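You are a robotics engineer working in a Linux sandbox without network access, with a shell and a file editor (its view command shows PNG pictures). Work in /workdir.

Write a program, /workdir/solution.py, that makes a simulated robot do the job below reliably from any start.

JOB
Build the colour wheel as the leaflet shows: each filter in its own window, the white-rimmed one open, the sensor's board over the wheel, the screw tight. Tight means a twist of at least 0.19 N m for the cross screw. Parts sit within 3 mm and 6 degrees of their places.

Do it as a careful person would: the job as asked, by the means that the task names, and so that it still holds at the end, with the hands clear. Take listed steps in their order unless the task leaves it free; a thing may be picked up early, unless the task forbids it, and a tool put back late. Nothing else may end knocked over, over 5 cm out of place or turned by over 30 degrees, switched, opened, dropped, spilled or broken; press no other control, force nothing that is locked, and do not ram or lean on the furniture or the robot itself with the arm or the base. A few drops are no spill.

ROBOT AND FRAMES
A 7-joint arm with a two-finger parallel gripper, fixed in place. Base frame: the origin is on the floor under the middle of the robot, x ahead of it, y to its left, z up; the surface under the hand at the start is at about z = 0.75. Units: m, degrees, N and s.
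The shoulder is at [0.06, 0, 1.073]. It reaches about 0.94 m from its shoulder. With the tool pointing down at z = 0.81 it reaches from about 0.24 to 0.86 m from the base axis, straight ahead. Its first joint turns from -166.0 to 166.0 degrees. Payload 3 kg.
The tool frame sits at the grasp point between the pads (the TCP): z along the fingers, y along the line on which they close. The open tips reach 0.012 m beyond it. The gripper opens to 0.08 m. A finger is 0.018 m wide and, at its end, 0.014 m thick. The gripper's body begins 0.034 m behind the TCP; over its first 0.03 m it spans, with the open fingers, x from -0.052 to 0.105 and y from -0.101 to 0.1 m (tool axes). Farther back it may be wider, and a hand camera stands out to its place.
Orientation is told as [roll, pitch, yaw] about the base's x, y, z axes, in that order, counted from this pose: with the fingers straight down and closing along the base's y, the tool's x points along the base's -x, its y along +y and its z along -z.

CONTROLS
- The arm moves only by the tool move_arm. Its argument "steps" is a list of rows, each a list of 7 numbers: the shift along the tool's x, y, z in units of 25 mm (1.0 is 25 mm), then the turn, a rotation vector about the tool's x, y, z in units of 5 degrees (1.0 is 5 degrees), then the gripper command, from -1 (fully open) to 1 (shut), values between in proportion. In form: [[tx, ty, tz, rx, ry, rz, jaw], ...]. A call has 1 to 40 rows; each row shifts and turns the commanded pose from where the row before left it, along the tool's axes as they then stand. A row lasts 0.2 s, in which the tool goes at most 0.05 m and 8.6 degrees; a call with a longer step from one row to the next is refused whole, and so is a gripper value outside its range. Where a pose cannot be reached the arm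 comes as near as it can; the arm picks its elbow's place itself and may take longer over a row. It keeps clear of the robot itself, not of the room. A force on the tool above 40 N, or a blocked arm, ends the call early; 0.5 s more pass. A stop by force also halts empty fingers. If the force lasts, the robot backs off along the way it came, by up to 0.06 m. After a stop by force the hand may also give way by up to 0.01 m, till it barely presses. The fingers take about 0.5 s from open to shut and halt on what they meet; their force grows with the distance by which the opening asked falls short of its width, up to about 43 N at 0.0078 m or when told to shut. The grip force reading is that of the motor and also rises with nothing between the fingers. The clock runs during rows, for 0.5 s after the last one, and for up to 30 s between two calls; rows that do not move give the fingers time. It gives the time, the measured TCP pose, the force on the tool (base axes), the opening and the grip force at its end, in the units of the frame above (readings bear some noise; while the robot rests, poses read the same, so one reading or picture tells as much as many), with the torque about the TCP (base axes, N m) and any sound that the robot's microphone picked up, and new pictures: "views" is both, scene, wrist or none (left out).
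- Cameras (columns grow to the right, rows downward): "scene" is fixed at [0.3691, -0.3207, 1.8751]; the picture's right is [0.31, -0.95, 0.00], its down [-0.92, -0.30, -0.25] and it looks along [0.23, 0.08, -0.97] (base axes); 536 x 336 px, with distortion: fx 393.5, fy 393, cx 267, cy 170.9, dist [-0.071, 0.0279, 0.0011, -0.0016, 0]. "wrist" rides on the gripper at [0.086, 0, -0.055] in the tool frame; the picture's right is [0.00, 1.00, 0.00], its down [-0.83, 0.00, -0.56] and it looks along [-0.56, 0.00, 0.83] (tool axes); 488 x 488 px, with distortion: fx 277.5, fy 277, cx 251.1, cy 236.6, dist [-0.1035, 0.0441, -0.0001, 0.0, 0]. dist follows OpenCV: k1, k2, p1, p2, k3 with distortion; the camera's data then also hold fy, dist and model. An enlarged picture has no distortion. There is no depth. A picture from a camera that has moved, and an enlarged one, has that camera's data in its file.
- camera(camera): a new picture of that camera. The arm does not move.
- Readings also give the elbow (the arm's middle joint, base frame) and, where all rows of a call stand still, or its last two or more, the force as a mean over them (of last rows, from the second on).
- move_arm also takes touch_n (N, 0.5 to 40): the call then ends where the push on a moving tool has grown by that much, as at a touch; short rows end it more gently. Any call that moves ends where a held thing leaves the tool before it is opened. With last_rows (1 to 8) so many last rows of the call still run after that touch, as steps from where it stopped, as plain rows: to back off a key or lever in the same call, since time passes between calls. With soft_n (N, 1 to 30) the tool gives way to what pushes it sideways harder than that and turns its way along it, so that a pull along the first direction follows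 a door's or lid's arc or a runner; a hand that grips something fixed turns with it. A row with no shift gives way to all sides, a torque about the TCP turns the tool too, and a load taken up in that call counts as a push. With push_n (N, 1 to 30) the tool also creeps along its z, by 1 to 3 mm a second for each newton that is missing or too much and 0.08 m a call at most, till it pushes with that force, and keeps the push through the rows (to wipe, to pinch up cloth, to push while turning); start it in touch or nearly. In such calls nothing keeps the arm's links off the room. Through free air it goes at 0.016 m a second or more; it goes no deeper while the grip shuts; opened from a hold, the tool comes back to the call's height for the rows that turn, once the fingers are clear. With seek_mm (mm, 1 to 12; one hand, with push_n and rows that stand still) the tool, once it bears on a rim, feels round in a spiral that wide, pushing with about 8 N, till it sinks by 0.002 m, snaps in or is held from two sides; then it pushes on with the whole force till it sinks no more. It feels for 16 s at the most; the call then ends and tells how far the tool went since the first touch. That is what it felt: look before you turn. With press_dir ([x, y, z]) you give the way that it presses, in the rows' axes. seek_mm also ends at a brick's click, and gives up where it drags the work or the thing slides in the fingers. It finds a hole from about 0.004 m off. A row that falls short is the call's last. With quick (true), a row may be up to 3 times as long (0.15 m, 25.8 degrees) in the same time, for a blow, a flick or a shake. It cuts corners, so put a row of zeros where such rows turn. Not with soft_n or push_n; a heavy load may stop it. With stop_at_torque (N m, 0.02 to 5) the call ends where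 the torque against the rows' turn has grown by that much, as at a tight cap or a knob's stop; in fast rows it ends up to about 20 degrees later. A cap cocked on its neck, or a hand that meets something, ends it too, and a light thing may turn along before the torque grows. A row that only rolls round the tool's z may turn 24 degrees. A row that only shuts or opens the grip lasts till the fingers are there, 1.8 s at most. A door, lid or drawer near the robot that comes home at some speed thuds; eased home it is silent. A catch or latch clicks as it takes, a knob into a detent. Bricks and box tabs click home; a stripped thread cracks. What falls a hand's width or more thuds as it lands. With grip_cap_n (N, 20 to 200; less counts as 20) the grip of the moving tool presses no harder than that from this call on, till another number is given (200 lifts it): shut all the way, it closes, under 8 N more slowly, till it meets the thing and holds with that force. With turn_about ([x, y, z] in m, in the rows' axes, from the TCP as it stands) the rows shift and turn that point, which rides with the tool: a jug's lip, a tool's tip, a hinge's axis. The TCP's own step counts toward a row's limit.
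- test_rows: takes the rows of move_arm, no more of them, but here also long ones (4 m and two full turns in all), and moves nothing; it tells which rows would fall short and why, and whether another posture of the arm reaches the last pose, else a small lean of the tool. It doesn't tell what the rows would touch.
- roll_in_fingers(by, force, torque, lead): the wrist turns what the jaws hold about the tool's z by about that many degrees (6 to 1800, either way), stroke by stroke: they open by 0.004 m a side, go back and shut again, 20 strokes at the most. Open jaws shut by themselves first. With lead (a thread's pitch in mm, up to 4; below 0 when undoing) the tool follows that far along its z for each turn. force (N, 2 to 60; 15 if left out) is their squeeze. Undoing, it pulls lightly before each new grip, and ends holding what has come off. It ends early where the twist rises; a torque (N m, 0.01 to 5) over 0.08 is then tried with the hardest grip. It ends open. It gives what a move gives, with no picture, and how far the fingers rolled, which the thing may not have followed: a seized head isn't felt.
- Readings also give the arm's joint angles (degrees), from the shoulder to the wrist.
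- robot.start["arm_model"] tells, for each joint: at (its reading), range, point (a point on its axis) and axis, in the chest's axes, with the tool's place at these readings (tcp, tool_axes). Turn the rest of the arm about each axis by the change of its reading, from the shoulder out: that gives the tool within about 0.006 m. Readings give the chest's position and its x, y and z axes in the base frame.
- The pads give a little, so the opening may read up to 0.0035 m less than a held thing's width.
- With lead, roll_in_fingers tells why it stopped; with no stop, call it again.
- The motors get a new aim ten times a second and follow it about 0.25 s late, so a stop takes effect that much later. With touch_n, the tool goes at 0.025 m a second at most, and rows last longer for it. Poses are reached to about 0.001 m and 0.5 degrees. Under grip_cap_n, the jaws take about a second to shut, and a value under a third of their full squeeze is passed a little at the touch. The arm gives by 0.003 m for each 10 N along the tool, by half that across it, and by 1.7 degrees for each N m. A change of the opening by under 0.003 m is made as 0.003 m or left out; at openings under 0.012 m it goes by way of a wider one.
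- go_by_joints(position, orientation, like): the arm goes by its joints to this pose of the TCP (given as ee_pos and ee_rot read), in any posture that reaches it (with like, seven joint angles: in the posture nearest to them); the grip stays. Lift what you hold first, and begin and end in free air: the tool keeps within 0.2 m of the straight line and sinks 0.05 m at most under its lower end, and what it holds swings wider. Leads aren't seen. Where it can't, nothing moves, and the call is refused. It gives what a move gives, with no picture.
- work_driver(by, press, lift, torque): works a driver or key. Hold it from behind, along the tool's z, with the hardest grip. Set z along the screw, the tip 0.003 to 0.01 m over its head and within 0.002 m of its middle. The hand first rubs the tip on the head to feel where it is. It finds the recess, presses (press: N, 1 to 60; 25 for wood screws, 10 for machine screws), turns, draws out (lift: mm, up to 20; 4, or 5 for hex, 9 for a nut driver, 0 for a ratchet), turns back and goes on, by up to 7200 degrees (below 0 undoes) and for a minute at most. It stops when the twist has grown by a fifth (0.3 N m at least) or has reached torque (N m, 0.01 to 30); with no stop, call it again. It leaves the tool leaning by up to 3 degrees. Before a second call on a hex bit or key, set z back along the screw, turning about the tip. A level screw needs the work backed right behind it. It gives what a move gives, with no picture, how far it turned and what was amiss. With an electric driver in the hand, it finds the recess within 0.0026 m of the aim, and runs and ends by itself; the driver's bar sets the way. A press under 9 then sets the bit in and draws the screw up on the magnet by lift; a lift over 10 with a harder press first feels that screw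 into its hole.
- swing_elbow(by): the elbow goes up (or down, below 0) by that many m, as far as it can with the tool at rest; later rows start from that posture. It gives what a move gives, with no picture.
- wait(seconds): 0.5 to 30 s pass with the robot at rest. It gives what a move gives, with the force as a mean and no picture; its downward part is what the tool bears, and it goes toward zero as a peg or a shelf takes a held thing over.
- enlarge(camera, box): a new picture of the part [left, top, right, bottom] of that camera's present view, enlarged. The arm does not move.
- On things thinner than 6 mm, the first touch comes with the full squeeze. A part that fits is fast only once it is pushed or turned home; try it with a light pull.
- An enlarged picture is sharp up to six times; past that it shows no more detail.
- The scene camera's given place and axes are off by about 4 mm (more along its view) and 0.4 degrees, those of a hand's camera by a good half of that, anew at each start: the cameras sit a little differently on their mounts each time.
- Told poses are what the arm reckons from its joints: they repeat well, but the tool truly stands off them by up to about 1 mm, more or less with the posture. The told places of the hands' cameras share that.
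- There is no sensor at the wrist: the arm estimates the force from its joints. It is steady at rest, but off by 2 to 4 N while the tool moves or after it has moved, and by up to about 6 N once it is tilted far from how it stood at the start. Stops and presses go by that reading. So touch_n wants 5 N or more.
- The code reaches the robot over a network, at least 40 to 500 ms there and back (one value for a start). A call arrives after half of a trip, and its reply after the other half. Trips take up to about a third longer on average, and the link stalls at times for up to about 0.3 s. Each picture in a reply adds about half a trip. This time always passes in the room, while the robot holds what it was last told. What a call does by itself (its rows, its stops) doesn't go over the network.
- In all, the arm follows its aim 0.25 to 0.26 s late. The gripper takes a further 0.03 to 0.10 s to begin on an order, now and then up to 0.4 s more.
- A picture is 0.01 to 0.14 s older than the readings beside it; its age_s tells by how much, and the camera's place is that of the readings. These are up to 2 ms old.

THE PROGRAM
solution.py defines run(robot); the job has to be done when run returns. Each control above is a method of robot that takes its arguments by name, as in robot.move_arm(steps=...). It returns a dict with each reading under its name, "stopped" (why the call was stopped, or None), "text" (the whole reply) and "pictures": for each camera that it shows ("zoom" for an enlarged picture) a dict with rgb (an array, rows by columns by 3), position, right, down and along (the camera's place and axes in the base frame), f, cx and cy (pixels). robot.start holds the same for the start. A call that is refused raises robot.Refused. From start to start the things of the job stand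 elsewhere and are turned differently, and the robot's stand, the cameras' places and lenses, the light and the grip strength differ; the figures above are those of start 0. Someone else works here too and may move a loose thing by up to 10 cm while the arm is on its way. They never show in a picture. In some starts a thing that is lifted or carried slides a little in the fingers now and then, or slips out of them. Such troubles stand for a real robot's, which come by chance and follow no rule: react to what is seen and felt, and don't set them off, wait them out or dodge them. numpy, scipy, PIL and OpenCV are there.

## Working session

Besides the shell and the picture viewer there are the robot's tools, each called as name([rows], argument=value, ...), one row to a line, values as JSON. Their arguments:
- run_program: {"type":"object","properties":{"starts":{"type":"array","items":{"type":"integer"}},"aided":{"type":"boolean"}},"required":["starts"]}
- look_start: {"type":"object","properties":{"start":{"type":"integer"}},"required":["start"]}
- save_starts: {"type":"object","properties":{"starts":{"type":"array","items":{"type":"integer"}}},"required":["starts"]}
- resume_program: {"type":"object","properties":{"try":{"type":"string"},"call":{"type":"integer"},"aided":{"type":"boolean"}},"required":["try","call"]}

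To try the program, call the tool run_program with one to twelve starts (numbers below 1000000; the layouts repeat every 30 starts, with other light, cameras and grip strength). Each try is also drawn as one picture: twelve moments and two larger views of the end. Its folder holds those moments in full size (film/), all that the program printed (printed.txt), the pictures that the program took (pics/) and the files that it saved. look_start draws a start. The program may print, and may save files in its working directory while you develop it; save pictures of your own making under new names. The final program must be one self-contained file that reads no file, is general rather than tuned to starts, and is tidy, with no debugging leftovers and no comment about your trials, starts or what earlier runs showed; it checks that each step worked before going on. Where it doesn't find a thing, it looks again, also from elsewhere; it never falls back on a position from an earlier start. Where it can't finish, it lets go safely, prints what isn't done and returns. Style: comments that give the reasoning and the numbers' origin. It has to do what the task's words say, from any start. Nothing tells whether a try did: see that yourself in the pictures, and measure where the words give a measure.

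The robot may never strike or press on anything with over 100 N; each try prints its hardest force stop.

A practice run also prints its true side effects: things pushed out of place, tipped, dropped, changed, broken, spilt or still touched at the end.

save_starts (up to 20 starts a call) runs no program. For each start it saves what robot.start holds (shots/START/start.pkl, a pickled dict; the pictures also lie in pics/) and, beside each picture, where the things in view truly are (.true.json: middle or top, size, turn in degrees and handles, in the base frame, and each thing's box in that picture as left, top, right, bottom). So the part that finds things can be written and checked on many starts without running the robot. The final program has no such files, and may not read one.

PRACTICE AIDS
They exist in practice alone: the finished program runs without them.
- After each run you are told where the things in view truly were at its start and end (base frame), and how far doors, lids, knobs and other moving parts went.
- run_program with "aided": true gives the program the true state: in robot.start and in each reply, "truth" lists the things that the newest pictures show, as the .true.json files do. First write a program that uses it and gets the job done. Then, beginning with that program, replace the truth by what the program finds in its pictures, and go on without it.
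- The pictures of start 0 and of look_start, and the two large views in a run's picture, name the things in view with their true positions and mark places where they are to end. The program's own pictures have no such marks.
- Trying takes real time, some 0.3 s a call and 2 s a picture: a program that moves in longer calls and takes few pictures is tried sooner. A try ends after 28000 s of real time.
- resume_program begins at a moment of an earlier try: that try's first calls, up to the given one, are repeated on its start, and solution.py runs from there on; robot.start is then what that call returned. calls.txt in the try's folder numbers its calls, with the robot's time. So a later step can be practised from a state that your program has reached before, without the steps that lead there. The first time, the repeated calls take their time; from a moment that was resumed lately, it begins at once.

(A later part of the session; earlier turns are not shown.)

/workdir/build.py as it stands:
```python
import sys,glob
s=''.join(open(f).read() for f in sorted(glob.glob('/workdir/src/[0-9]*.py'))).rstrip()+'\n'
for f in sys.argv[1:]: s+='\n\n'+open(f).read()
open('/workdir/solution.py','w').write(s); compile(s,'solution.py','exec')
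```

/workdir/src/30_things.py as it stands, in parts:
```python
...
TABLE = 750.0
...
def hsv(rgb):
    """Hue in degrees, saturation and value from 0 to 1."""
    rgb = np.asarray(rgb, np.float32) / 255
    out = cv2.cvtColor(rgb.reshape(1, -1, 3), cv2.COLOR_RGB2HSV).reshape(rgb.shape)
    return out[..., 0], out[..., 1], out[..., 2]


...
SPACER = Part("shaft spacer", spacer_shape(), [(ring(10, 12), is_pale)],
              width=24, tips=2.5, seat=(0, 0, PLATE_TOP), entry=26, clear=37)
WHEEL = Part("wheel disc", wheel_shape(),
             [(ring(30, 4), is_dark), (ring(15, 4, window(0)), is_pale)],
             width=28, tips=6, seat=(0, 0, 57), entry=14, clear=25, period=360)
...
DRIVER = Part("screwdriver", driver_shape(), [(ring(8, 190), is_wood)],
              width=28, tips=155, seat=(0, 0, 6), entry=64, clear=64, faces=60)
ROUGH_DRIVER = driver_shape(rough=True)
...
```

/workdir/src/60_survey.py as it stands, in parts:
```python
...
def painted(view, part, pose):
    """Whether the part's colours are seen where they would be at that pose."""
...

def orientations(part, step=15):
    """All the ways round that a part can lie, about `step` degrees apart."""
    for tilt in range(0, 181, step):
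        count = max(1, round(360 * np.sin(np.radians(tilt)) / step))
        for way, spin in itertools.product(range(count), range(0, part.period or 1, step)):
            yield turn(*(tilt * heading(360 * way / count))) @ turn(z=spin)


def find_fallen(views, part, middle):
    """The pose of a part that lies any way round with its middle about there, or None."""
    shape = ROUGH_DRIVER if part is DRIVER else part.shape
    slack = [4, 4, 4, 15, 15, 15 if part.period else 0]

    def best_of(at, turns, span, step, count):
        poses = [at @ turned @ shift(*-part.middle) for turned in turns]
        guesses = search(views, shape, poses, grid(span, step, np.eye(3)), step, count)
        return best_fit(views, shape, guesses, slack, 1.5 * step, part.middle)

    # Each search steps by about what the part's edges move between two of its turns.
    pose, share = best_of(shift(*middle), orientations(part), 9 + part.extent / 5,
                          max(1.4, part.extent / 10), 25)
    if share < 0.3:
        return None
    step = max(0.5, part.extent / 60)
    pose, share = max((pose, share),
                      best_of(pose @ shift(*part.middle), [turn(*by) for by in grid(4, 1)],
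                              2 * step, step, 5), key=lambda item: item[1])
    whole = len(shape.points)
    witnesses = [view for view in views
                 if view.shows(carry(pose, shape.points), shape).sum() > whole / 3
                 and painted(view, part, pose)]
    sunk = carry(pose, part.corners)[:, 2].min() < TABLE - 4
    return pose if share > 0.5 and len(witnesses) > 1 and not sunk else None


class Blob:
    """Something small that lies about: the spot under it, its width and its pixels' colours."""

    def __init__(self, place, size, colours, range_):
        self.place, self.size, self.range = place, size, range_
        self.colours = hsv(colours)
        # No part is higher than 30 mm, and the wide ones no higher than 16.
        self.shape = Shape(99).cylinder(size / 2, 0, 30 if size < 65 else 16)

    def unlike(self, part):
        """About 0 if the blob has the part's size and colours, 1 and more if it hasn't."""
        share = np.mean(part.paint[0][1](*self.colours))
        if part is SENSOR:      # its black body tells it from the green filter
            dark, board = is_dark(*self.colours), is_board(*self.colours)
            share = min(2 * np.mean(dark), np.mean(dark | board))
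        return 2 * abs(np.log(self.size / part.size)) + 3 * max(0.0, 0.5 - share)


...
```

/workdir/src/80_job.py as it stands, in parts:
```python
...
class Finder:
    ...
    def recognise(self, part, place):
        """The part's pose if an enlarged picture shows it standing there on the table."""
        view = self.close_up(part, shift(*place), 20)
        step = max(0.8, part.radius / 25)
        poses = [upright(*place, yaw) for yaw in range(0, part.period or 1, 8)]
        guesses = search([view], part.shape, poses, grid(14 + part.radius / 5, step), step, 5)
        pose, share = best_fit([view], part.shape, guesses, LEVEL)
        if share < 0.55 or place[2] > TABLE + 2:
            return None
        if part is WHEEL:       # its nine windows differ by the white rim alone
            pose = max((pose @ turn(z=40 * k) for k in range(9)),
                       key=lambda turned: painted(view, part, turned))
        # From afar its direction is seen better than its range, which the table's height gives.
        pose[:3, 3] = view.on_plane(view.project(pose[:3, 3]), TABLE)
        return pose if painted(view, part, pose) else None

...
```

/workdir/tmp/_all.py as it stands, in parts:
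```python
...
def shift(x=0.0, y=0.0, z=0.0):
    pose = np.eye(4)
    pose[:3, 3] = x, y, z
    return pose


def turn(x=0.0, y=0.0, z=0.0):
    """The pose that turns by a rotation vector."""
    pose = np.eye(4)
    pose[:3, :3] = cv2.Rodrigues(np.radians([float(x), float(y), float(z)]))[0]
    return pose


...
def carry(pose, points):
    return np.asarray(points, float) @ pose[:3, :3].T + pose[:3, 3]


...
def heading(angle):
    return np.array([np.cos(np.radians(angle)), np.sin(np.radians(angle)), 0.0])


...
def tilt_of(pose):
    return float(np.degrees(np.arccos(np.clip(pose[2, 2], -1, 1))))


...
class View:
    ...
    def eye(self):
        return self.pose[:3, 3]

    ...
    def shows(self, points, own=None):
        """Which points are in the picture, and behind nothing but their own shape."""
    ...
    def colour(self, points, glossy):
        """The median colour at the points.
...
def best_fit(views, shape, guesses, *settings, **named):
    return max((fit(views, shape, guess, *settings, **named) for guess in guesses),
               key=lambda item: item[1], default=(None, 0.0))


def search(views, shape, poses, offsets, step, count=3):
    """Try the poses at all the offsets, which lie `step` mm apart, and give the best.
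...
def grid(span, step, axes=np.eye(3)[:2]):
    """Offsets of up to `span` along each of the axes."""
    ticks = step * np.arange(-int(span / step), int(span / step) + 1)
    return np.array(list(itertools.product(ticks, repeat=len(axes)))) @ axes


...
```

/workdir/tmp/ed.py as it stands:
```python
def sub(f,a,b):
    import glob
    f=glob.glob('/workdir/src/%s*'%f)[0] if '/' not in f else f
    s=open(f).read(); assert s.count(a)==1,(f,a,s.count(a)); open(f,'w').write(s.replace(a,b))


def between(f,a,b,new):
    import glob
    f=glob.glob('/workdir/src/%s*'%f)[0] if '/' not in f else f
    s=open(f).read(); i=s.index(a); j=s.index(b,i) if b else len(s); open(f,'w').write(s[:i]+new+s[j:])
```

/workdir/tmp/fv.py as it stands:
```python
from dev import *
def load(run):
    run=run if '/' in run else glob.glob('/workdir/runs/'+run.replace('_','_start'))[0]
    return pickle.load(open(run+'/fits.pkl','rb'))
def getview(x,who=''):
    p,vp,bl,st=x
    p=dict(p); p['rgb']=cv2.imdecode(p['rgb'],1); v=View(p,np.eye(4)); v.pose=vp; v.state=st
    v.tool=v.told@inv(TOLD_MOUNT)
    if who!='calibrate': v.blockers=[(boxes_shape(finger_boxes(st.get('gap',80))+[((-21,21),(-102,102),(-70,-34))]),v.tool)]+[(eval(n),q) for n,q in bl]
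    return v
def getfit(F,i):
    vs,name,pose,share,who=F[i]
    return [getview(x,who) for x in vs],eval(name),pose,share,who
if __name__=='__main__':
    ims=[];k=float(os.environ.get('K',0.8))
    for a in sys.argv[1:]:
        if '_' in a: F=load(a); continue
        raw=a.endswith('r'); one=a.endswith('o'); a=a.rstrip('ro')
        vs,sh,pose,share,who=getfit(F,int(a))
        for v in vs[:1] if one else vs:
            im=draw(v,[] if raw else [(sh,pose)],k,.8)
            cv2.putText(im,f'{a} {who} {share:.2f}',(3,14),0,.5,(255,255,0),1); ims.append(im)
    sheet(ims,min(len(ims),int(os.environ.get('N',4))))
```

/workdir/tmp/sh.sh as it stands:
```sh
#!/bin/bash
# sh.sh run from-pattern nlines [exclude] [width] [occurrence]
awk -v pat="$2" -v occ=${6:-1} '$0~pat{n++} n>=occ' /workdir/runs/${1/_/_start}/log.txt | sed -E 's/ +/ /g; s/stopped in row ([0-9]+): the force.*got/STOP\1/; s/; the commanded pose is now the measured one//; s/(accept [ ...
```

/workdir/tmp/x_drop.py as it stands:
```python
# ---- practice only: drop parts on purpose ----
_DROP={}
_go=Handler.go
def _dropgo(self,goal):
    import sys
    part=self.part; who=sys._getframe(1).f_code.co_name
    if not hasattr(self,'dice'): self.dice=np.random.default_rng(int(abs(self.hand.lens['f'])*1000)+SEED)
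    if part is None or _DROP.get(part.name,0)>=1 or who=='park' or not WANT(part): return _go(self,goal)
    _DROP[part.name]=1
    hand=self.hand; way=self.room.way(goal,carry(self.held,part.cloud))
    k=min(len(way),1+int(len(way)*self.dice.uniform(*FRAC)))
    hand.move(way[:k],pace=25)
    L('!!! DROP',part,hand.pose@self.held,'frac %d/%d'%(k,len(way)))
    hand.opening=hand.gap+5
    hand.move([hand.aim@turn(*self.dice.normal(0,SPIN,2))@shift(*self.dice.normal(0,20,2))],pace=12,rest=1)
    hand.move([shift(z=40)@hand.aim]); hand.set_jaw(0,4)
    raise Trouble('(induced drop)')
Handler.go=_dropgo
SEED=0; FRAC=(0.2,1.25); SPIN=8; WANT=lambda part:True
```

run_program(starts=[0,21])

```text
start 0: the program ran to its end; ended at 930 s after 389 calls; force stops 0; side effects: none; picture: runs/030_start0/film.png
truly, at the start (base frame, m): shaft spacer middle [0.739, -0.058, 0.756], turned -115.0 degrees; wheel disc middle [0.522, 0.006, 0.757], turned -112.0 degrees; red filter middle [0.382, -0.499, 0.758], turned 90.0 degrees; orange filter middle [0.507, -0.37, 0.758], turned 102.0 degrees; yellow filter middle [0.489, -0.427, 0.758], turned 168.0 degrees; green filter middle [0.61, -0.618, 0.758], turned 48.0 degrees; teal filter middle [0.41, -0.389, 0.758], turned 165.0 degrees; blue filter middle [0.768, -0.432, 0.758], turned -92.0 degrees; purple filter middle [0.774, -0.164, 0.758], turned 78.0 degrees; pink filter middle [0.718, -0.536, 0.758], turned 72.0 degrees; retaining disc middle [0.682, 0.2, 0.756], turned 83.0 degrees; home sensor middle [0.819, -0.027, 0.764], turned -92.0 degrees; cooling fan middle [0.778, 0.093, 0.757], turned 92.0 degrees; cross screw middle [0.478, -0.207, 0.759], turned 81.0 degrees
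truly, at the end (base frame, m): 
shaft spacer: it is no longer where it was
shaft spacer: the hand cannot get at it
shaft spacer: the hand cannot get at it
shaft spacer: the hand cannot get at it
shaft spacer: stopped in row 21: the held thing left the tool; the commanded pose is now the measured one
shaft spacer: it does not sit in the fingers as it was gripped
Stopped: gave up on the shaft spacer
Not done: the shaft spacer is not on its seat; the wheel disc is not on its seat; the green filter is not on its seat; the yellow filter is not on its seat; the orange filter is not on its seat; the red filter is not on its seat; the pink filter is not on its seat; the purple filter is not on its seat; the blue filter is not on its seat; the teal filter is not on its seat; the retaining disc is not on its seat; the cross screw is not on its seat; the cooling fan is not on its seat; the home sensor is not on its seat; the screw is not tight; the wheel is not turned straight.

start 21: the program ran to its end; ended at 1173 s after 401 calls; force stops 0; side effects: none; picture: runs/030_start21/film.png
truly, at the start (base frame, m): shaft spacer middle [0.533, 0.57, 0.756], turned 69.0 degrees; wheel disc middle [0.332, 0.359, 0.757], turned 26.0 degrees; red filter middle [0.608, -0.016, 0.758], turned 49.0 degrees; orange filter middle [0.627, 0.532, 0.758], turned 176.0 degrees; yellow filter middle [0.712, 0.059, 0.758], turned -94.0 degrees; green filter middle [0.473, 0.241, 0.758], turned -111.0 degrees; teal filter middle [0.739, 0.22, 0.758], turned 172.0 degrees; blue filter middle [0.781, 0.175, 0.758], turned 138.0 degrees; purple filter middle [0.607, 0.215, 0.758], turned -166.0 degrees; pink filter middle [0.468, 0.32, 0.758], turned 100.0 degrees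; retaining disc middle [0.444, 0.615, 0.756], turned 69.0 degrees; home sensor middle [0.308, 0.513, 0.764], turned 85.0 degrees; cooling fan middle [0.467, 0.759, 0.757], turned 153.0 degrees
truly, at the end (base frame, m): shaft spacer middle [0.397, 0.493, 0.756], turned -136.0 degrees; wheel disc middle [0.332, 0.359, 0.757], turned 26.0 degrees; red filter middle [0.608, -0.016, 0.758], turned 49.0 degrees; orange filter middle [0.627, 0.532, 0.758], turned 176.0 degrees; yellow filter middle [0.712, 0.059, 0.758], turned -94.0 degrees; green filter middle [0.473, 0.241, 0.758], turned -111.0 degrees; teal filter middle [0.739, 0.22, 0.758], turned 172.0 degrees; blue filter middle [0.781, 0.175, 0.758], turned 138.0 degrees; purple filter middle [0.607, 0.215, 0.758], turned -166.0 degrees; pink filter middle [0.468, 0.32, 0.758], turned 100.0 degrees; retaining disc middle [0.444, 0.615, 0.756], turned 69.0 degrees; home sensor middle [0.308, 0.513, 0.764], turned 85.0 degrees; cooling fan middle [0.467, 0.759, 0.757], turned 153.0 degrees; leaflet middle [0.762, 0.639, 0.883], turned -34.0 degrees; screw holder middle [0.746, 0.308, 0.758], turned -45.0 degrees; cross screwdriver middle [0.928, 0.282, 0.851], turned -20.0 degrees
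shaft spacer: (induced drop)
shaft spacer: the hand cannot get at it
shaft spacer: stopped in row 26: the held thing left the tool; the commanded pose is now the measured one
shaft spacer: stopped in row 4: the held thing left the tool; the commanded pose is now the measured one
shaft spacer: the hand cannot get at it
shaft spacer: the hand cannot get at it
Stopped: gave up on the shaft spacer
Not done: the shaft spacer is not on its seat; the wheel disc is not on its seat; the green filter is not on its seat; the yellow filter is not on its seat; the orange filter is not on its seat; the red filter is not on its seat; the pink filter is not on its seat; the purple filter is not on its seat; the blue filter is not on its seat; the teal filter is not on its seat; the retaining disc is not on its seat; the cross screw is not on its seat; the cooling fan is not on its seat; the home sensor is not on its seat; the screw is not tight; the wheel is not turned straight.
```

```bash
cd /workdir && tmp/sh.sh 030_21 "DROP" 42 "test|accept|move|steer|>>>|lower|pin_down|fit.*measure_held" 150; echo; tmp/sh.sh 030_0 ">>> install" 22 "test|accept|move|steer|>>>|lower|pin_down|fit.*measure_held" 150
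```

```text
 88.2 c43 !!! DROP shaft spacer [538.71 489.86 814.78 -0.54 2.47 62.60] frac 6/12
 92.8 c46 PRINT shaft spacer: (induced drop)
 117.1 c57 fit#17 fallen SPACER.shape 0.74 [537.86 485.71 807.27 -90.01 155.51 0.71]
 117.1 c57 fit#18 fallen SPACER.shape 0.73 [537.86 485.66 807.31 -90.12 155.71 0.61]
 117.1 c57 find shaft spacer (520.2 514.8 859.8) -> [537.86 485.71 807.27 -90.01 155.51 0.71]
 117.1 c57 choose_grip -> None
 117.1 c58 choose_grip ,,, -> GRIP [60, -126, 0, -8, 0, 0] twist -90.78 spare 199.53 clear 2.84
 140.7 c60 fit#19 confirm SPACER.shape 0.88 [536.94 485.33 806.26 -89.57 155.76 0.71]
 148.0 c65 measure_held -> None [-3.53 0.05 -5.97 67.88 -110.72 -34.75] gap 22.70
 161.0 c70 park -> None
 179.0 c78 fit#21 fallen SPACER.shape 0.74 [397.52 490.93 762.09 87.73 -20.59 2.84]
 179.0 c78 fit#22 fallen SPACER.shape 0.73 [397.52 490.92 762.09 87.67 -20.58 2.83]
 179.0 c78 find shaft spacer (393.1 485.2 762.1) -> [397.52 490.93 762.09 87.73 -20.59 2.84]
 179.0 c78 choose_grip -> None
 179.0 c79 choose_grip ,,, -> GRIP [85, -68, -8, -4, 0, 0] twist -19.76 spare 272.86 clear 5.27
 203.6 c81 fit#23 confirm SPACER.shape 0.92 [397.43 490.43 762.32 87.75 -20.50 2.92]
 211.1 c86 measure_held -> None [5.44 0.04 -13.19 49.80 -54.97 -74.03] gap 22.90
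 224.2 c91 park -> None
 245.6 c99 fit#25 fallen SPACER.shape 0.77 [400.95 500.86 761.81 -179.82 -0.02 -0.49]
 245.6 c99 fit#26 fallen SPACER.shape 0.77 [400.95 500.86 761.81 -179.84 -0.02 -0.50]
 245.6 c99 find shaft spacer (402.6 501.5 759.3) -> [400.95 500.86 761.81 -179.82 -0.02 -0.49]
 245.6 c99 choose_grip -> None
 245.6 c100 choose_grip ,,, -> GRIP [160, -152, 0, 0, 0, 0] twist -80.85 spare 248.06 clear 5.20
 264.8 c102 fit#27 confirm SPACER.shape 0.85 [400.11 500.58 762.00 -179.77 -3.87 -0.49]
 272.0 c107 measure_held -> None [-0.67 0.04 -4.93 167.47 -29.56 -41.89] gap 22.90
 283.8 c112 park -> None
 302.1 c120 fit#29 fallen SPACER.shape 0.78 [398.89 495.73 761.91 89.72 -9.36 -9.35]
 302.1 c120 fit#30 fallen SPACER.shape 0.78 [398.89 495.73 761.92 89.72 -9.36 -9.35]
 302.1 c120 find shaft spacer (393.6 487.6 763.0) -> [398.89 495.73 761.92 89.72 -9.36 -9.35]
 302.1 c120 choose_grip -> None
 302.1 c121 choose_grip ,,, -> GRIP [95, -66, -8, -6, 0, 0] twist -21.30 spare 266.07 clear 2.84
 323.6 c123 fit#31 confirm SPACER.shape 0.90 [398.70 494.89 762.11 89.72 -9.33 -9.32]
 331.2 c128 measure_held -> None [3.14 0.04 -12.44 53.96 -49.83 -83.56] gap 22.90
 342.6 c133 park -> None
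 342.6 c133 PRINT shaft spacer: the hand cannot get at it
 362.5 c142 fit#33 fallen SPACER.shape 0.92 [394.84 490.58 761.98 -179.66 0.01 -0.16]
 362.5 c142 fit#34 fallen SPACER.shape 0.92 [394.84 490.58 761.98 -179.66 0.01 -0.16]
 362.5 c142 find shaft spacer (393.7 488.5 759.6) -> [394.84 490.58 761.98 -179.66 0.01 -0.16]
 362.5 c142 choose_grip -> None
 362.5 c143 choose_grip ,,, -> GRIP [160, -152, 0, 0, 0, 0] twist -80.85 spare 259.54 clear 5.60
 390.6 c145 fit#35 confirm SPACER.shape 0.83 [394.28 489.80 761.81 -179.64 2.76 -0.17]
 402.6 c153 measure_held -> None [-1.38 0.05 -4.78 167.45 -29.58 -41.78] gap 23.10

 57.0 c33 fit#14 recognise SPACER.shape 0.71 [740.42 -59.76 751.10 0.00 0.00 0.00]
 57.0 c33 recognise shaft spacer (740.1 -59.9 750.0) -> [740.52 -59.77 750.00 0.00 0.00 0.00]
 57.0 c33 find shaft spacer None -> [740.52 -59.77 750.00 0.00 0.00 0.00]
 57.0 c34 choose_grip ,,, -> GRIP [40, 0] twist 0.01 spare 115.69 clear 11.15
 63.1 c36 fit#15 confirm SPACER.shape 0.00 [747.12 -65.72 750.02 0.00 0.00 0.00]
 63.1 c36 PRINT shaft spacer: it is no longer where it was
 81.2 c45 fit#16 fallen SPACER.shape 0.87 [703.99 5.95 762.86 89.96 155.91 -0.17]
 81.2 c45 fit#17 fallen SPACER.shape 0.86 [703.99 5.95 762.86 -89.96 -155.90 0.17]
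 81.2 c45 find shaft spacer (740.5 -59.8 756.0) -> [703.99 5.95 762.86 89.96 155.91 -0.17]
 81.2 c45 choose_grip -> None
 81.2 c46 choose_grip ,,, -> GRIP [265, -150, 0, -2, 0, 0] twist -10.42 spare 215.70 clear 4.70
 96.9 c48 fit#18 confirm SPACER.shape 0.80 [703.38 5.73 762.63 88.87 156.53 -0.17]
 107.4 c57 measure_held -> None [-1.85 0.03 -3.95 -115.95 -106.27 30.05] gap 22.40
 118.1 c62 park -> None
 133.8 c70 fit#20 fallen SPACER.shape 0.74 [702.16 -1.70 762.44 90.06 -0.47 -0.56]
 133.8 c70 fit#21 fallen SPACER.shape 0.73 [702.15 -1.70 762.44 90.06 -0.45 -0.55]
 133.8 c70 find shaft spacer (699.9 -10.1 762.9) -> [702.16 -1.70 762.44 90.06 -0.47 -0.56]
 133.8 c70 choose_grip -> None
 133.8 c71 choose_grip ,,, -> GRIP [270, 42, 2, -2, 0, 0] twist -134.29 spare 123.95 clear 2.18
 152.4 c73 fit#22 confirm SPACER.shape 0.67 [702.10 -2.72 762.75 90.06 -0.33 -0.42]
 158.8 c78 measure_held -> None [-12.03 0.49 -9.17 32.53 32.78 85.41] gap 22.70
 168.1 c83 park -> None
```

```bash
cd /workdir/tmp && python3 - <<'E'
from ed import *
between('60','def find_fallen','class Blob','''def find_fallen(views, part, middle):
    """The pose of a part that lies any way round with its middle about there, or None."""
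    shape = ROUGH_DRIVER if part is DRIVER else part.shape
    slack = [4, 4, 4, 15, 15, 15 if part.period else 0]

    def best_of(at, turns, span, step, count):
        poses = [at @ turned @ shift(*-part.middle) for turned in turns]
        guesses = search(views, shape, poses, grid(span, step, np.eye(3)), step, count)
        return best_fit(views, shape, guesses, slack, 1.5 * step, part.middle)

    def merit(pose, share):
        """Upside down, a part shows fewer edges and so fits more easily; that is discounted."""
        witnesses = sum(view.shows(carry(pose, shape.points), shape).mean() > 0.3
                        and painted(view, part, pose) for view in views)
        sunk = carry(pose, part.corners)[:, 2].min() < TABLE - 4
        return 0 if sunk or witnesses < 2 else share - tilt_of(pose) / 1800

    # Each search steps by about what the part's edges move between two of its turns.
    coarse, fine, found = max(1.4, part.extent / 10), max(0.5, part.extent / 60), []
    for tilts in ((0, 15), range(30, 151, 15), (165, 180)):
        pose, share = best_of(shift(*middle), orientations(part, tilts), 9 + part.extent / 5,
                              coarse, 4 + 2 * len(tilts))
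        if share > 0.3:
            found += [(pose, share), best_of(pose @ shift(*part.middle),
                                             [turn(*by) for by in grid(4, 1)], 2 * fine, fine, 4)]
    pose, share = max(found, key=lambda item: merit(*item), default=(None, 0))
    if pose is None or merit(pose, share) < 0.45:
        return None
    if part is SPACER and tilt_of(pose) > 90:       # it is the same either way up
        return pose @ shift(z=part.height) @ turn(x=180)
    return pose


''')
between('60','def orientations','def find_fallen','''def orientations(part, tilts):
    """All the ways round that a part can lie at these tilts, about 15 degrees apart."""
    for tilt in tilts:
        count = max(1, round(24 * np.sin(np.radians(tilt))))
        for way, spin in itertools.product(range(count), range(0, part.period or 1, 15)):
            yield turn(*(tilt * heading(360 * way / count))) @ turn(z=spin)


''')
sub('60','''def orientations''','''def by_white_rim(view, pose):
    """The wheel's pose, turned by whole windows: they differ by the white rim alone."""
    def brightness(turned):
        return hsv(view.colour(carry(turned, WHEEL.paint[1][0]), False))[2]

    return max((pose @ turn(z=40 * k) for k in range(9)), key=brightness)


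def orientations''')
sub('60','''        if share > 0.3:
            found +=''','''        if share > 0.3:
            pose = by_white_rim(views[1], pose) if part is WHEEL else pose
            found +=''')
sub('80','''        if part is WHEEL:       # its nine windows differ by the white rim alone
            pose = max((pose @ turn(z=40 * k) for k in range(9)),
                       key=lambda turned: painted(view, part, turned))
''','''        if part is WHEEL:
            pose = by_white_rim(view, pose)
''')
E
cd ..; tmp/sh.sh 030_21 "c153 " 24 "test|accept|move|steer|>>>|lower|pin_down|fit|None$" 150; python3 build.py tmp/x_drop.py tmp/x_log.py
```

```text
 402.6 c153 measure_held -> None [-1.38 0.05 -4.78 167.45 -29.58 -41.78] gap 23.10
 409.9 c155 PRINT shaft spacer: stopped in row 26: the held thing left the tool
 432.7 c164 find shaft spacer (404.8 500.3 808.9) -> [417.12 516.60 761.73 -89.84 155.53 0.03]
 432.7 c165 choose_grip ,,, -> GRIP [85, -154, 0, 0, 0, 0] twist -125.52 spare 175.70 clear 9.83
 462.6 c172 measure_held -> None [-0.95 0.12 -2.66 107.46 -116.84 -24.10] gap 22.90
 499.4 c185 find shaft spacer (402.7 501.6 763.0) -> [404.12 507.06 762.36 34.87 -83.31 12.21]
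 499.4 c186 choose_grip ,,, -> GRIP [15, -62, -4, 0, 6, 0] twist -72.48 spare 251.24 clear 6.66
 537.1 c193 measure_held -> None [9.57 0.34 -12.63 12.12 -61.19 -15.12] gap 22.90
 567.7 c206 find shaft spacer (394.6 493.0 758.3) -> [395.46 494.13 761.96 -179.55 -0.00 -0.19]
 567.7 c207 choose_grip ,,, -> GRIP [160, -152, 0, 0, 0, 0] twist -81.01 spare 256.54 clear 5.45
 604.7 c217 measure_held -> None [-0.90 0.11 -4.89 167.39 -29.11 -42.00] gap 22.70
 607.5 c219 PRINT shaft spacer: stopped in row 4: the held thing left the tool
 627.8 c228 find shaft spacer (395.7 493.3 799.7) -> [396.66 494.70 761.83 -89.93 155.69 0.01]
 627.8 c229 choose_grip ,,, -> GRIP [40, -152, 0, 0, 0, 0] twist -80.83 spare 254.95 clear 5.54
 669.7 c236 measure_held -> None [-0.50 0.07 -5.14 52.11 -143.83 -13.31] gap 22.70
 699.5 c249 find shaft spacer (393.5 487.5 763.0) -> [394.89 496.86 761.93 89.69 -9.42 -9.50]
 699.5 c250 choose_grip ,,, -> GRIP [95, -66, -8, -4, 0, 0] twist -21.76 spare 269.07 clear 2.92
 729.9 c257 measure_held -> None [4.62 0.12 -14.03 54.22 -49.59 -83.53] gap 22.40
 763.3 c270 find shaft spacer (403.5 501.9 758.9) -> [399.95 502.46 761.13 -89.89 155.71 0.59]
 763.3 c271 choose_grip ,,, -> GRIP [40, -152, 0, 0, 0, 0] twist -81.11 spare 247.19 clear 4.88
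 790.0 c278 measure_held -> None [-0.06 0.08 -4.32 52.34 -143.88 -12.55] gap 23.10
 820.6 c291 find shaft spacer (393.7 488.4 763.0) -> [397.30 497.22 761.37 87.80 -19.78 3.65]
 820.6 c292 choose_grip ,,, -> GRIP [90, -68, -6, 0, -6, 0] twist -16.74 spare 269.04 clear 4.25
 857.2 c299 measure_held -> None [10.15 -0.18 -13.42 51.78 -54.17 -79.15] gap 22.70
```

run_program(starts=[0,21])

```text
start 0: the program ran to its end; ended at 2103 s after 942 calls; force stops 0; side effects: none; picture: runs/031_start0/film.png
truly, at the start (base frame, m): shaft spacer middle [0.739, -0.058, 0.756], turned -115.0 degrees; wheel disc middle [0.522, 0.006, 0.757], turned -112.0 degrees; red filter middle [0.382, -0.499, 0.758], turned 90.0 degrees; orange filter middle [0.507, -0.37, 0.758], turned 102.0 degrees; yellow filter middle [0.489, -0.427, 0.758], turned 168.0 degrees; green filter middle [0.61, -0.618, 0.758], turned 48.0 degrees; teal filter middle [0.41, -0.389, 0.758], turned 165.0 degrees; blue filter middle [0.768, -0.432, 0.758], turned -92.0 degrees; purple filter middle [0.774, -0.164, 0.758], turned 78.0 degrees; pink filter middle [0.718, -0.536, 0.758], turned 72.0 degrees; retaining disc middle [0.682, 0.2, 0.756], turned 83.0 degrees; home sensor middle [0.819, -0.027, 0.764], turned -92.0 degrees; cooling fan middle [0.778, 0.093, 0.757], turned 92.0 degrees; cross screw middle [0.478, -0.207, 0.759], turned 81.0 degrees
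truly, at the end (base frame, m): wheel disc middle [0.625, -0.2, 0.814], turned -92.0 degrees; red filter middle [0.586, -0.23, 0.813], turned 157.0 degrees; orange filter middle [0.615, -0.248, 0.813], turned 98.0 degrees; yellow filter middle [0.648, -0.243, 0.813], turned 63.0 degrees; green filter middle [0.671, -0.218, 0.813], turned 69.0 degrees; teal filter middle [0.41, -0.389, 0.758], turned 165.0 degrees; blue filter middle [0.926, -0.443, 0.764], turned 88.0 degrees; purple filter middle [0.619, -0.15, 0.813], turned -161.0 degrees; pink filter middle [0.589, -0.166, 0.813], turned -68.0 degrees; home sensor middle [0.819, -0.027, 0.764], turned -92.0 degrees; cooling fan middle [0.778, 0.093, 0.757], turned 92.0 degrees; cross screw middle [0.478, -0.207, 0.759], turned 81.0 degrees; screw holder middle [0.695, -0.41, 0.758], turned -90.0 degrees; leaflet middle [0.952, -0.159, 0.883], turned -91.0 degrees; cross screwdriver middle [0.809, -0.54, 0.851], turned -114.0 degrees
shaft spacer: (induced drop)
wheel disc: (induced drop)
wheel disc: stopped in row 5: the held thing left the tool; the commanded pose is now the measured one
wheel disc: it catches 13 mm above its seat
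green filter: (induced drop)
yellow filter: (induced drop)
orange filter: (induced drop)
red filter: (induced drop)
pink filter: (induced drop)
purple filter: (induced drop)
blue filter: (induced drop)
blue filter: it is nowhere to be seen
blue filter: it is nowhere to be seen
blue filter: it is nowhere to be seen
blue filter: it is nowhere to be seen
blue filter: it is nowhere to be seen
Stopped: gave up on the blue filter
Not done: the blue filter is not on its seat; the teal filter is not on its seat; the retaining disc is not on its seat; the cross screw is not on its seat; the cooling fan is not on its seat; the home sensor is not on its seat; the screw is not tight; the wheel is not turned straight.

start 21: the program ran to its end; ended at 1557 s after 640 calls; force stops 2, the hardest at 45 N; side effects: cw purple on the floor; picture: runs/031_start21/film.png
truly, at the start (base frame, m): shaft spacer middle [0.533, 0.57, 0.756], turned 69.0 degrees; wheel disc middle [0.332, 0.359, 0.757], turned 26.0 degrees; red filter middle [0.608, -0.016, 0.758], turned 49.0 degrees; orange filter middle [0.627, 0.532, 0.758], turned 176.0 degrees; yellow filter middle [0.712, 0.059, 0.758], turned -94.0 degrees; green filter middle [0.473, 0.241, 0.758], turned -111.0 degrees; teal filter middle [0.739, 0.22, 0.758], turned 172.0 degrees; blue filter middle [0.781, 0.175, 0.758], turned 138.0 degrees; purple filter middle [0.607, 0.215, 0.758], turned -166.0 degrees; pink filter middle [0.468, 0.32, 0.758], turned 100.0 degrees; retaining disc middle [0.444, 0.615, 0.756], turned 69.0 degrees; home sensor middle [0.308, 0.513, 0.764], turned 85.0 degrees; cooling fan middle [0.467, 0.759, 0.757], turned 153.0 degrees
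truly, at the end (base frame, m): wheel disc middle [0.548, 0.407, 0.814], turned -47.0 degrees; red filter middle [0.541, 0.357, 0.813], turned 56.0 degrees; orange filter middle [0.575, 0.365, 0.813], turned -133.0 degrees; yellow filter middle [0.596, 0.392, 0.813], turned 92.0 degrees; green filter middle [0.594, 0.426, 0.813], turned -97.0 degrees; teal filter middle [0.739, 0.22, 0.758], turned 172.0 degrees; blue filter middle [0.781, 0.175, 0.758], turned 138.0 degrees; pink filter middle [0.497, 0.407, 0.818], turned 25.0 degrees; retaining disc middle [0.444, 0.615, 0.756], turned 69.0 degrees; home sensor middle [0.308, 0.513, 0.764], turned 85.0 degrees; cooling fan middle [0.467, 0.759, 0.757], turned 153.0 degrees; leaflet middle [0.762, 0.639, 0.883], turned -34.0 degrees; screw holder middle [0.746, 0.308, 0.758], turned -45.0 degrees; cross screwdriver middle [0.928, 0.282, 0.851], turned -20.0 degrees
shaft spacer: (induced drop)
wheel disc: (induced drop)
green filter: (induced drop)
yellow filter: (induced drop)
orange filter: (induced drop)
red filter: (induced drop)
pink filter: (induced drop)
purple filter: (induced drop)
purple filter: it does not sit in the fingers as it was gripped
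purple filter: it is not in the fingers
purple filter: it is not in the fingers
purple filter: it does not sit in the fingers as it was gripped
purple filter: it is nowhere to be seen
Stopped: gave up on the purple filter
Not done: the purple filter is not on its seat; the blue filter is not on its seat; the teal filter is not on its seat; the retaining disc is not on its seat; the cross screw is not on its seat; the cooling fan is not on its seat; the home sensor is not on its seat; the screw is not tight; the wheel is not turned straight.
```

```bash
cd /workdir; cat > tmp/ev.sh <<'E'
#!/bin/bash
# ev.sh run from-pattern n : the main events
/workdir/tmp/sh.sh $1 "$2" 9999 "find .* None ->" 170 | grep -E "DROP|PRINT|GRIP \[[-0-9]*, [-0-9]*, | find |park|measure_screw|straighten|tighten|stow|force of|${4:-xxxx}" | grep -v induced | sed -E 's/^ *[0-9.]+ //; s/(\.[0-9])[0-9]/\1/g; s/choose_grip ,* -> //; s/ filter//' | head -$3
E
chmod +x tmp/ev.sh; tmp/ev.sh 031_0 DROP 40; echo; tmp/ev.sh 031_21 DROP 50
```

```text
c43 !!! DROP shaft spacer [687.3 -124.4 818.2 -0.0 -0.2 -4.1] frac 6/13
c55 find shaft spacer (719.4 -124.0 862.6) -> [683.4 -95.5 750.6 -0.3 -0.1 -0.0]
c91 !!! DROP wheel disc [619.2 -184.3 851.9 -0.4 -0.1 -91.7] frac 13/15
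c103 find wheel disc (605.1 -189.7 898.5) -> [610.9 -99.4 783.9 -20.0 -26.7 -103.9]
c113 PRINT wheel disc: stopped in row 5: the held thing left the tool
c122 find wheel disc (617.1 -133.9 851.5) -> [612.9 -94.4 781.7 -18.4 -25.3 -105.2]
c169 PRINT wheel disc: it catches 13 mm above its seat
c175 park -> None
c183 find wheel disc (618.6 39.5 757.6) -> [618.7 40.4 750.5 -0.1 -0.1 -62.8]
c221 !!! DROP green [627.2 -504.3 787.5 0.8 0.0 4.6] frac 7/23
c233 find green (625.9 -513.5 831.9) -> [626.9 -502.4 750.4 -0.1 -0.1 -0.1]
c267 !!! DROP yellow [600.9 -301.1 826.0 0.1 -0.3 0.8] frac 10/15
c279 find yellow (568.4 -317.9 873.1) -> [452.8 -273.6 764.5 20.5 -86.8 -2.6]
c280 GRIP [20, -60, -4, 0, 0, 0] twist 4.5 spare 378.3 clear 7.0
c293 park -> None
c301 find yellow (425.8 -308.8 759.0) -> [427.9 -308.5 750.3 -0.2 -0.0 -0.1]
c335 !!! DROP orange [581.2 -291.0 827.5 0.1 0.0 7.6] frac 7/11
c349 find orange (596.6 -286.5 872.8) -> [581.1 -290.4 795.7 -0.0 -0.0 0.1]
c388 !!! DROP red [588.0 -233.3 834.6 0.1 -0.0 21.0] frac 20/20
c402 find red (559.2 -248.5 883.4) -> [590.6 -235.5 810.0 -23.2 -27.3 2.9]
c437 !!! DROP pink [613.3 -241.5 847.7 1.3 1.5 53.0] frac 17/22
c451 find pink (615.7 -209.3 897.6) -> [613.2 -232.6 819.0 -39.8 1.2 2.4]
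c488 !!! DROP purple [661.4 -154.1 837.9 4.4 -4.5 114.8] frac 9/13
c502 find purple (674.7 -176.5 886.5) -> [662.4 -148.9 811.7 0.0 0.1 -0.2]
c536 !!! DROP blue [719.5 -333.9 820.5 7.6 27.8 88.6] frac 7/18
c618 PRINT blue: it is nowhere to be seen
c697 PRINT blue: it is nowhere to be seen
c776 PRINT blue: it is nowhere to be seen
c855 PRINT blue: it is nowhere to be seen
c934 PRINT blue: it is nowhere to be seen
c934 PRINT Stopped: gave up on the blue
c942 PRINT Not done: the blue is not on its seat; the teal filter is not on its seat; the retaining disc is not on its seat; the cross screw is not on its s

c43 !!! DROP shaft spacer [539.9 489.2 813.6 -0.0 0.3 -6.9] frac 6/12
c57 find shaft spacer (557.8 515.6 858.5) -> [539.2 487.0 795.5 0.1 -0.4 0.1]
c95 !!! DROP wheel disc [546.2 406.5 854.0 0.5 0.0 -44.7] frac 13/14
c109 find wheel disc (531.8 412.6 899.6) -> [546.7 407.4 807.1 0.2 -0.0 -48.0]
c124 !!! DROP green [512.2 303.0 824.6 0.3 -0.0 1.1] frac 5/14
c136 find green (520.6 298.4 870.3) -> [510.9 306.7 751.9 7.7 -7.0 0.6]
c137 GRIP [45, -10, 0, 2, 0, 1] twist -35.6 spare 260.9 clear 5.3
c156 park -> None
c164 find green (484.7 225.8 756.6) -> [485.5 226.5 750.3 0.5 -0.5 -0.2]
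c202 !!! DROP yellow [634.1 281.1 815.3 0.3 -0.2 21.3] frac 13/20
c214 find yellow (626.5 245.0 863.1) -> [687.2 226.9 750.3 0.1 -0.1 0.0]
c248 !!! DROP orange [589.6 416.2 845.2 0.0 -0.3 23.5] frac 8/12
c262 find orange (594.3 431.6 890.4) -> [587.9 414.5 821.0 0.3 -0.1 -0.2]
c296 !!! DROP red [540.7 357.5 833.7 0.3 0.1 13.9] frac 22/22
c310 find red (530.6 327.1 883.0) -> [541.7 348.6 811.1 0.2 -0.2 -0.0]
c350 !!! DROP pink [492.1 389.9 834.1 -0.1 -0.0 20.1] frac 7/9
c364 find pink (463.0 404.1 882.7) -> [493.3 389.6 811.1 0.3 -0.1 0.0]
c402 !!! DROP purple [536.5 368.1 850.3 0.4 0.2 16.6] frac 10/15
c416 find purple (533.7 343.7 898.9) -> [517.2 367.6 812.8 -35.3 -44.7 -0.6]
c417 GRIP [95, 26, 0, 0, 0, 1] twist 17.9 spare 293.2 clear 8.0
c432 PRINT purple: it does not sit in the fingers as it was gripped
c443 find purple (494.9 363.4 806.4) -> [511.0 379.9 810.8 45.3 -2.1 -0.2]
c444 GRIP [135, -40, 0, 2, 0, 1] twist 38.8 spare 320.3 clear 7.4
c458 PRINT purple: it is not in the fingers
c469 find purple (495.1 364.2 818.2) -> [513.1 378.1 810.1 38.8 -10.6 -2.7]
c470 GRIP [130, -40, 0, 0, 0, 1] twist 31.1 spare 311.4 clear 7.2
c483 PRINT purple: it is not in the fingers
c494 find purple (495.1 364.2 818.0) -> [515.1 374.6 809.4 12.4 -29.4 -4.6]
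c495 GRIP [20, -28, 0, 0, 0, 1] twist -70.7 spare 232.8 clear 3.9
c511 PRINT purple: it does not sit in the fingers as it was gripped
c632 PRINT purple: it is nowhere to be seen
c632 PRINT Stopped: gave up on the purple
c640 PRINT Not done: the purple is not on its seat; the blue filter is not on its seat; the teal filter is not on its seat; the retaining disc is not on its
```

```bash
cd /workdir && tmp/sh.sh 031_21 "c416 " 34 "test|accept|steer|>>>|pin_down" 130; grep -E "fit#" runs/031_start21/log.txt | awk '{c=substr($2,2)+0} c>432&&c<515{print $2,$3,$4,$6}' | tr '\n' ';'
```

```text
 855.9 c416 fit#117 fallen FILTERS["purple"].shape 0.29 [513.67 373.92 805.47 7.31 -12.17 0.04]
 855.9 c416 fit#118 fallen FILTERS["purple"].shape 0.53 [516.71 367.83 812.86 -33.51 -43.13 -0.39]
 855.9 c416 fit#119 fallen FILTERS["purple"].shape 0.83 [517.25 367.60 812.85 -35.30 -44.73 -0.61]
 855.9 c416 fit#120 fallen FILTERS["purple"].shape 0.36 [509.65 369.47 819.57 -85.75 -144.90 -10.87]
 855.9 c416 fit#121 fallen FILTERS["purple"].shape 0.36 [509.59 369.58 819.30 -85.46 -144.66 -9.93]
 855.9 c416 find purple filter (533.7 343.7 898.9) -> [517.25 367.60 812.85 -35.30 -44.73 -0.61]
 855.9 c416 choose_grip -> None
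 855.9 c417 choose_grip ,,, -> GRIP [95, 26, 0, 0, 0, 1] twist 17.99 spare 293.21 clear 8.01
 878.7 c418 move 10 (488.6 371.9 869.9) (-39.9 15.8 98.3) F (0.5 2.5 0.6) gap 80.1 J 38 19 7 129 -86 36 16
 878.7 c419 fit#122 confirm FILTERS["purple"].shape 0.82 [516.28 366.99 813.21 -35.25 -44.77 -0.49]
 880.8 c420 move 3 {'touch_n': 12} (488.2 371.5 869.6) (-39.9 15.8 98.3) F (1.5 2.5 1.3) gap 80.1 J 38 19 7 129 -86 36 16
 884.4 c421 move 14 {'touch_n': 12} (488.8 371.0 813.2) (-39.4 15.9 98.4) F (0.3 2.1 1.2) gap 80.1 J 39 27 6 126 -92 36 23
 885.9 c422 move 3 {'touch_n': 12} (487.8 370.9 812.2) (-39.4 15.9 98.4) F (0.0 2.0 0.4) gap 80.1 J 39 28 6 126 -93 36 24
 887.1 c423 move 1 (487.8 371.3 812.3) (-39.4 15.8 98.4) F (0.1 2.0 -0.3) gap 73.0 J 39 28 6 126 -92 36 24
 888.3 c424 move 1 (487.8 371.4 812.5) (-39.4 15.8 98.4) F (0.1 2.2 -0.1) gap 66.0 J 39 28 6 126 -92 36 24
 889.6 c425 move 1 (489.2 372.0 814.3) (-39.7 15.8 98.4) F (3.7 3.6 3.3) gap 59.8 J 39 27 6 126 -93 36 24
 891.4 c426 move 1 (490.2 372.5 815.2) (-39.8 16.0 98.7) F (5.7 5.3 5.2) gap 55.0 J 39 27 6 126 -93 36 23
 897.2 c427 move 1 (489.5 372.6 815.1) (-40.2 16.4 98.6) F (3.6 3.4 4.0) gap 53.7 J 39 27 6 126 -93 36 24
 903.0 c428 move 1 (489.5 372.5 815.1) (-40.2 16.4 98.6) F (3.5 3.2 4.1) gap 53.5 J 39 27 6 126 -93 36 24
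 908.9 c429 move 1 (489.5 372.6 815.0) (-40.2 16.4 98.6) F (3.6 3.1 4.0) gap 53.5 J 39 27 6 126 -93 36 24
 915.0 c430 move 2 (489.5 372.6 815.0) (-40.2 16.5 98.6) F (3.6 3.2 3.9) gap 53.5 J 39 27 6 126 -93 36 24
 916.6 c431 move 4 (488.7 371.0 816.9) (-40.5 16.5 98.5) F (6.3 4.9 -31.5) gap 52.8 J 39 27 6 126 -93 37 24
 916.6 c432 fit#123 measure_held FILTERS["purple"].shape 0.23 [497.42 362.20 803.43 -36.98 -42.08 0.14]
 916.6 c432 fit#124 measure_held FILTERS["purple"].shape 0.19 [495.72 375.23 802.43 -7.94 -43.55 9.60]
 916.6 c432 PRINT purple filter: it does not sit in the fingers as it was gripped
 920.0 c433 move 7 (488.3 372.1 856.9) (-39.4 16.1 98.6) F (-1.5 2.3 -0.5) gap 0.0 J 38 21 7 128 -87 36 17
 924.0 c434 move 16 (528.0 387.4 1076.0) (0.1 14.9 39.8) F (1.1 1.9 0.0) gap 0.0 J 27 20 15 88 -5 87 3
 927.1 c436 move 8 (580.4 433.0 1075.5) (0.1 14.9 39.8) F (2.7 0.0 -0.8) gap 0.0 J 31 37 14 63 -8 96 4
 932.0 c438 move 15 (513.8 377.8 890.4) (-0.2 0.1 -35.4) F (2.0 -0.3 -1.2) gap 79.9 J 36 21 4 118 -2 40 77
 936.1 c440 move 14 (514.3 377.9 890.2) (-0.1 0.0 39.6) F (2.7 0.3 -1.2) gap 79.9 J 24 22 16 118 -9 41 6
 940.3 c442 move 14 (513.8 377.7 889.7) (0.1 -0.2 115.0) F (1.3 1.0 0.1) gap 79.9 J 14 24 27 118 -15 42 -65
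 940.3 c443 fit#125 fallen FILTERS["purple"].shape 0.38 [510.97 378.63 809.33 34.77 -1.15 -0.47]
 940.3 c443 fit#126 fallen FILTERS["purple"].shape 0.85 [511.05 379.93 810.81 45.34 -2.12 -0.29]
 940.3 c443 fit#127 fallen FILTERS["purple"].shape 0.85 [511.05 379.93 810.81 45.24 -4.34 5.01]
c443 fit#125 fallen 0.38;c443 fit#126 fallen 0.85;c443 fit#127 fallen 0.85;c443 fit#128 fallen 0.85;c443 fit#129 fallen 0.38;c443 fit#130 fallen 0.41;c446 fit#131 confirm 0.95;c469 fit#132 fallen 0.46;c469 fit#133 fallen 0.74;c469 fit#134 fallen 0.74;c469 fit#135 fallen 0.74;c469 fit#136 fallen 0.37;c469 fit#137 fallen 0.39;c472 fit#138 confirm 0.99;c494 fit#139 fallen 0.74;c494 fit#140 fallen 0.74;c494 fit#141 fallen 0.74;c494 fit#142 fallen 0.74;c494 fit#143 fallen 0.42;c494 fit#144 fallen 0.42;c497 fit#145 confirm 0.99;c511 fit#146 measure_held 0.22;c511 fit#147 measure_held 0.27;
```

```bash
cd /workdir/tmp && K=0.7 python3 fv.py 031_21 122 123r 131 138 145 146r 119or
```

```text
(no output)
```

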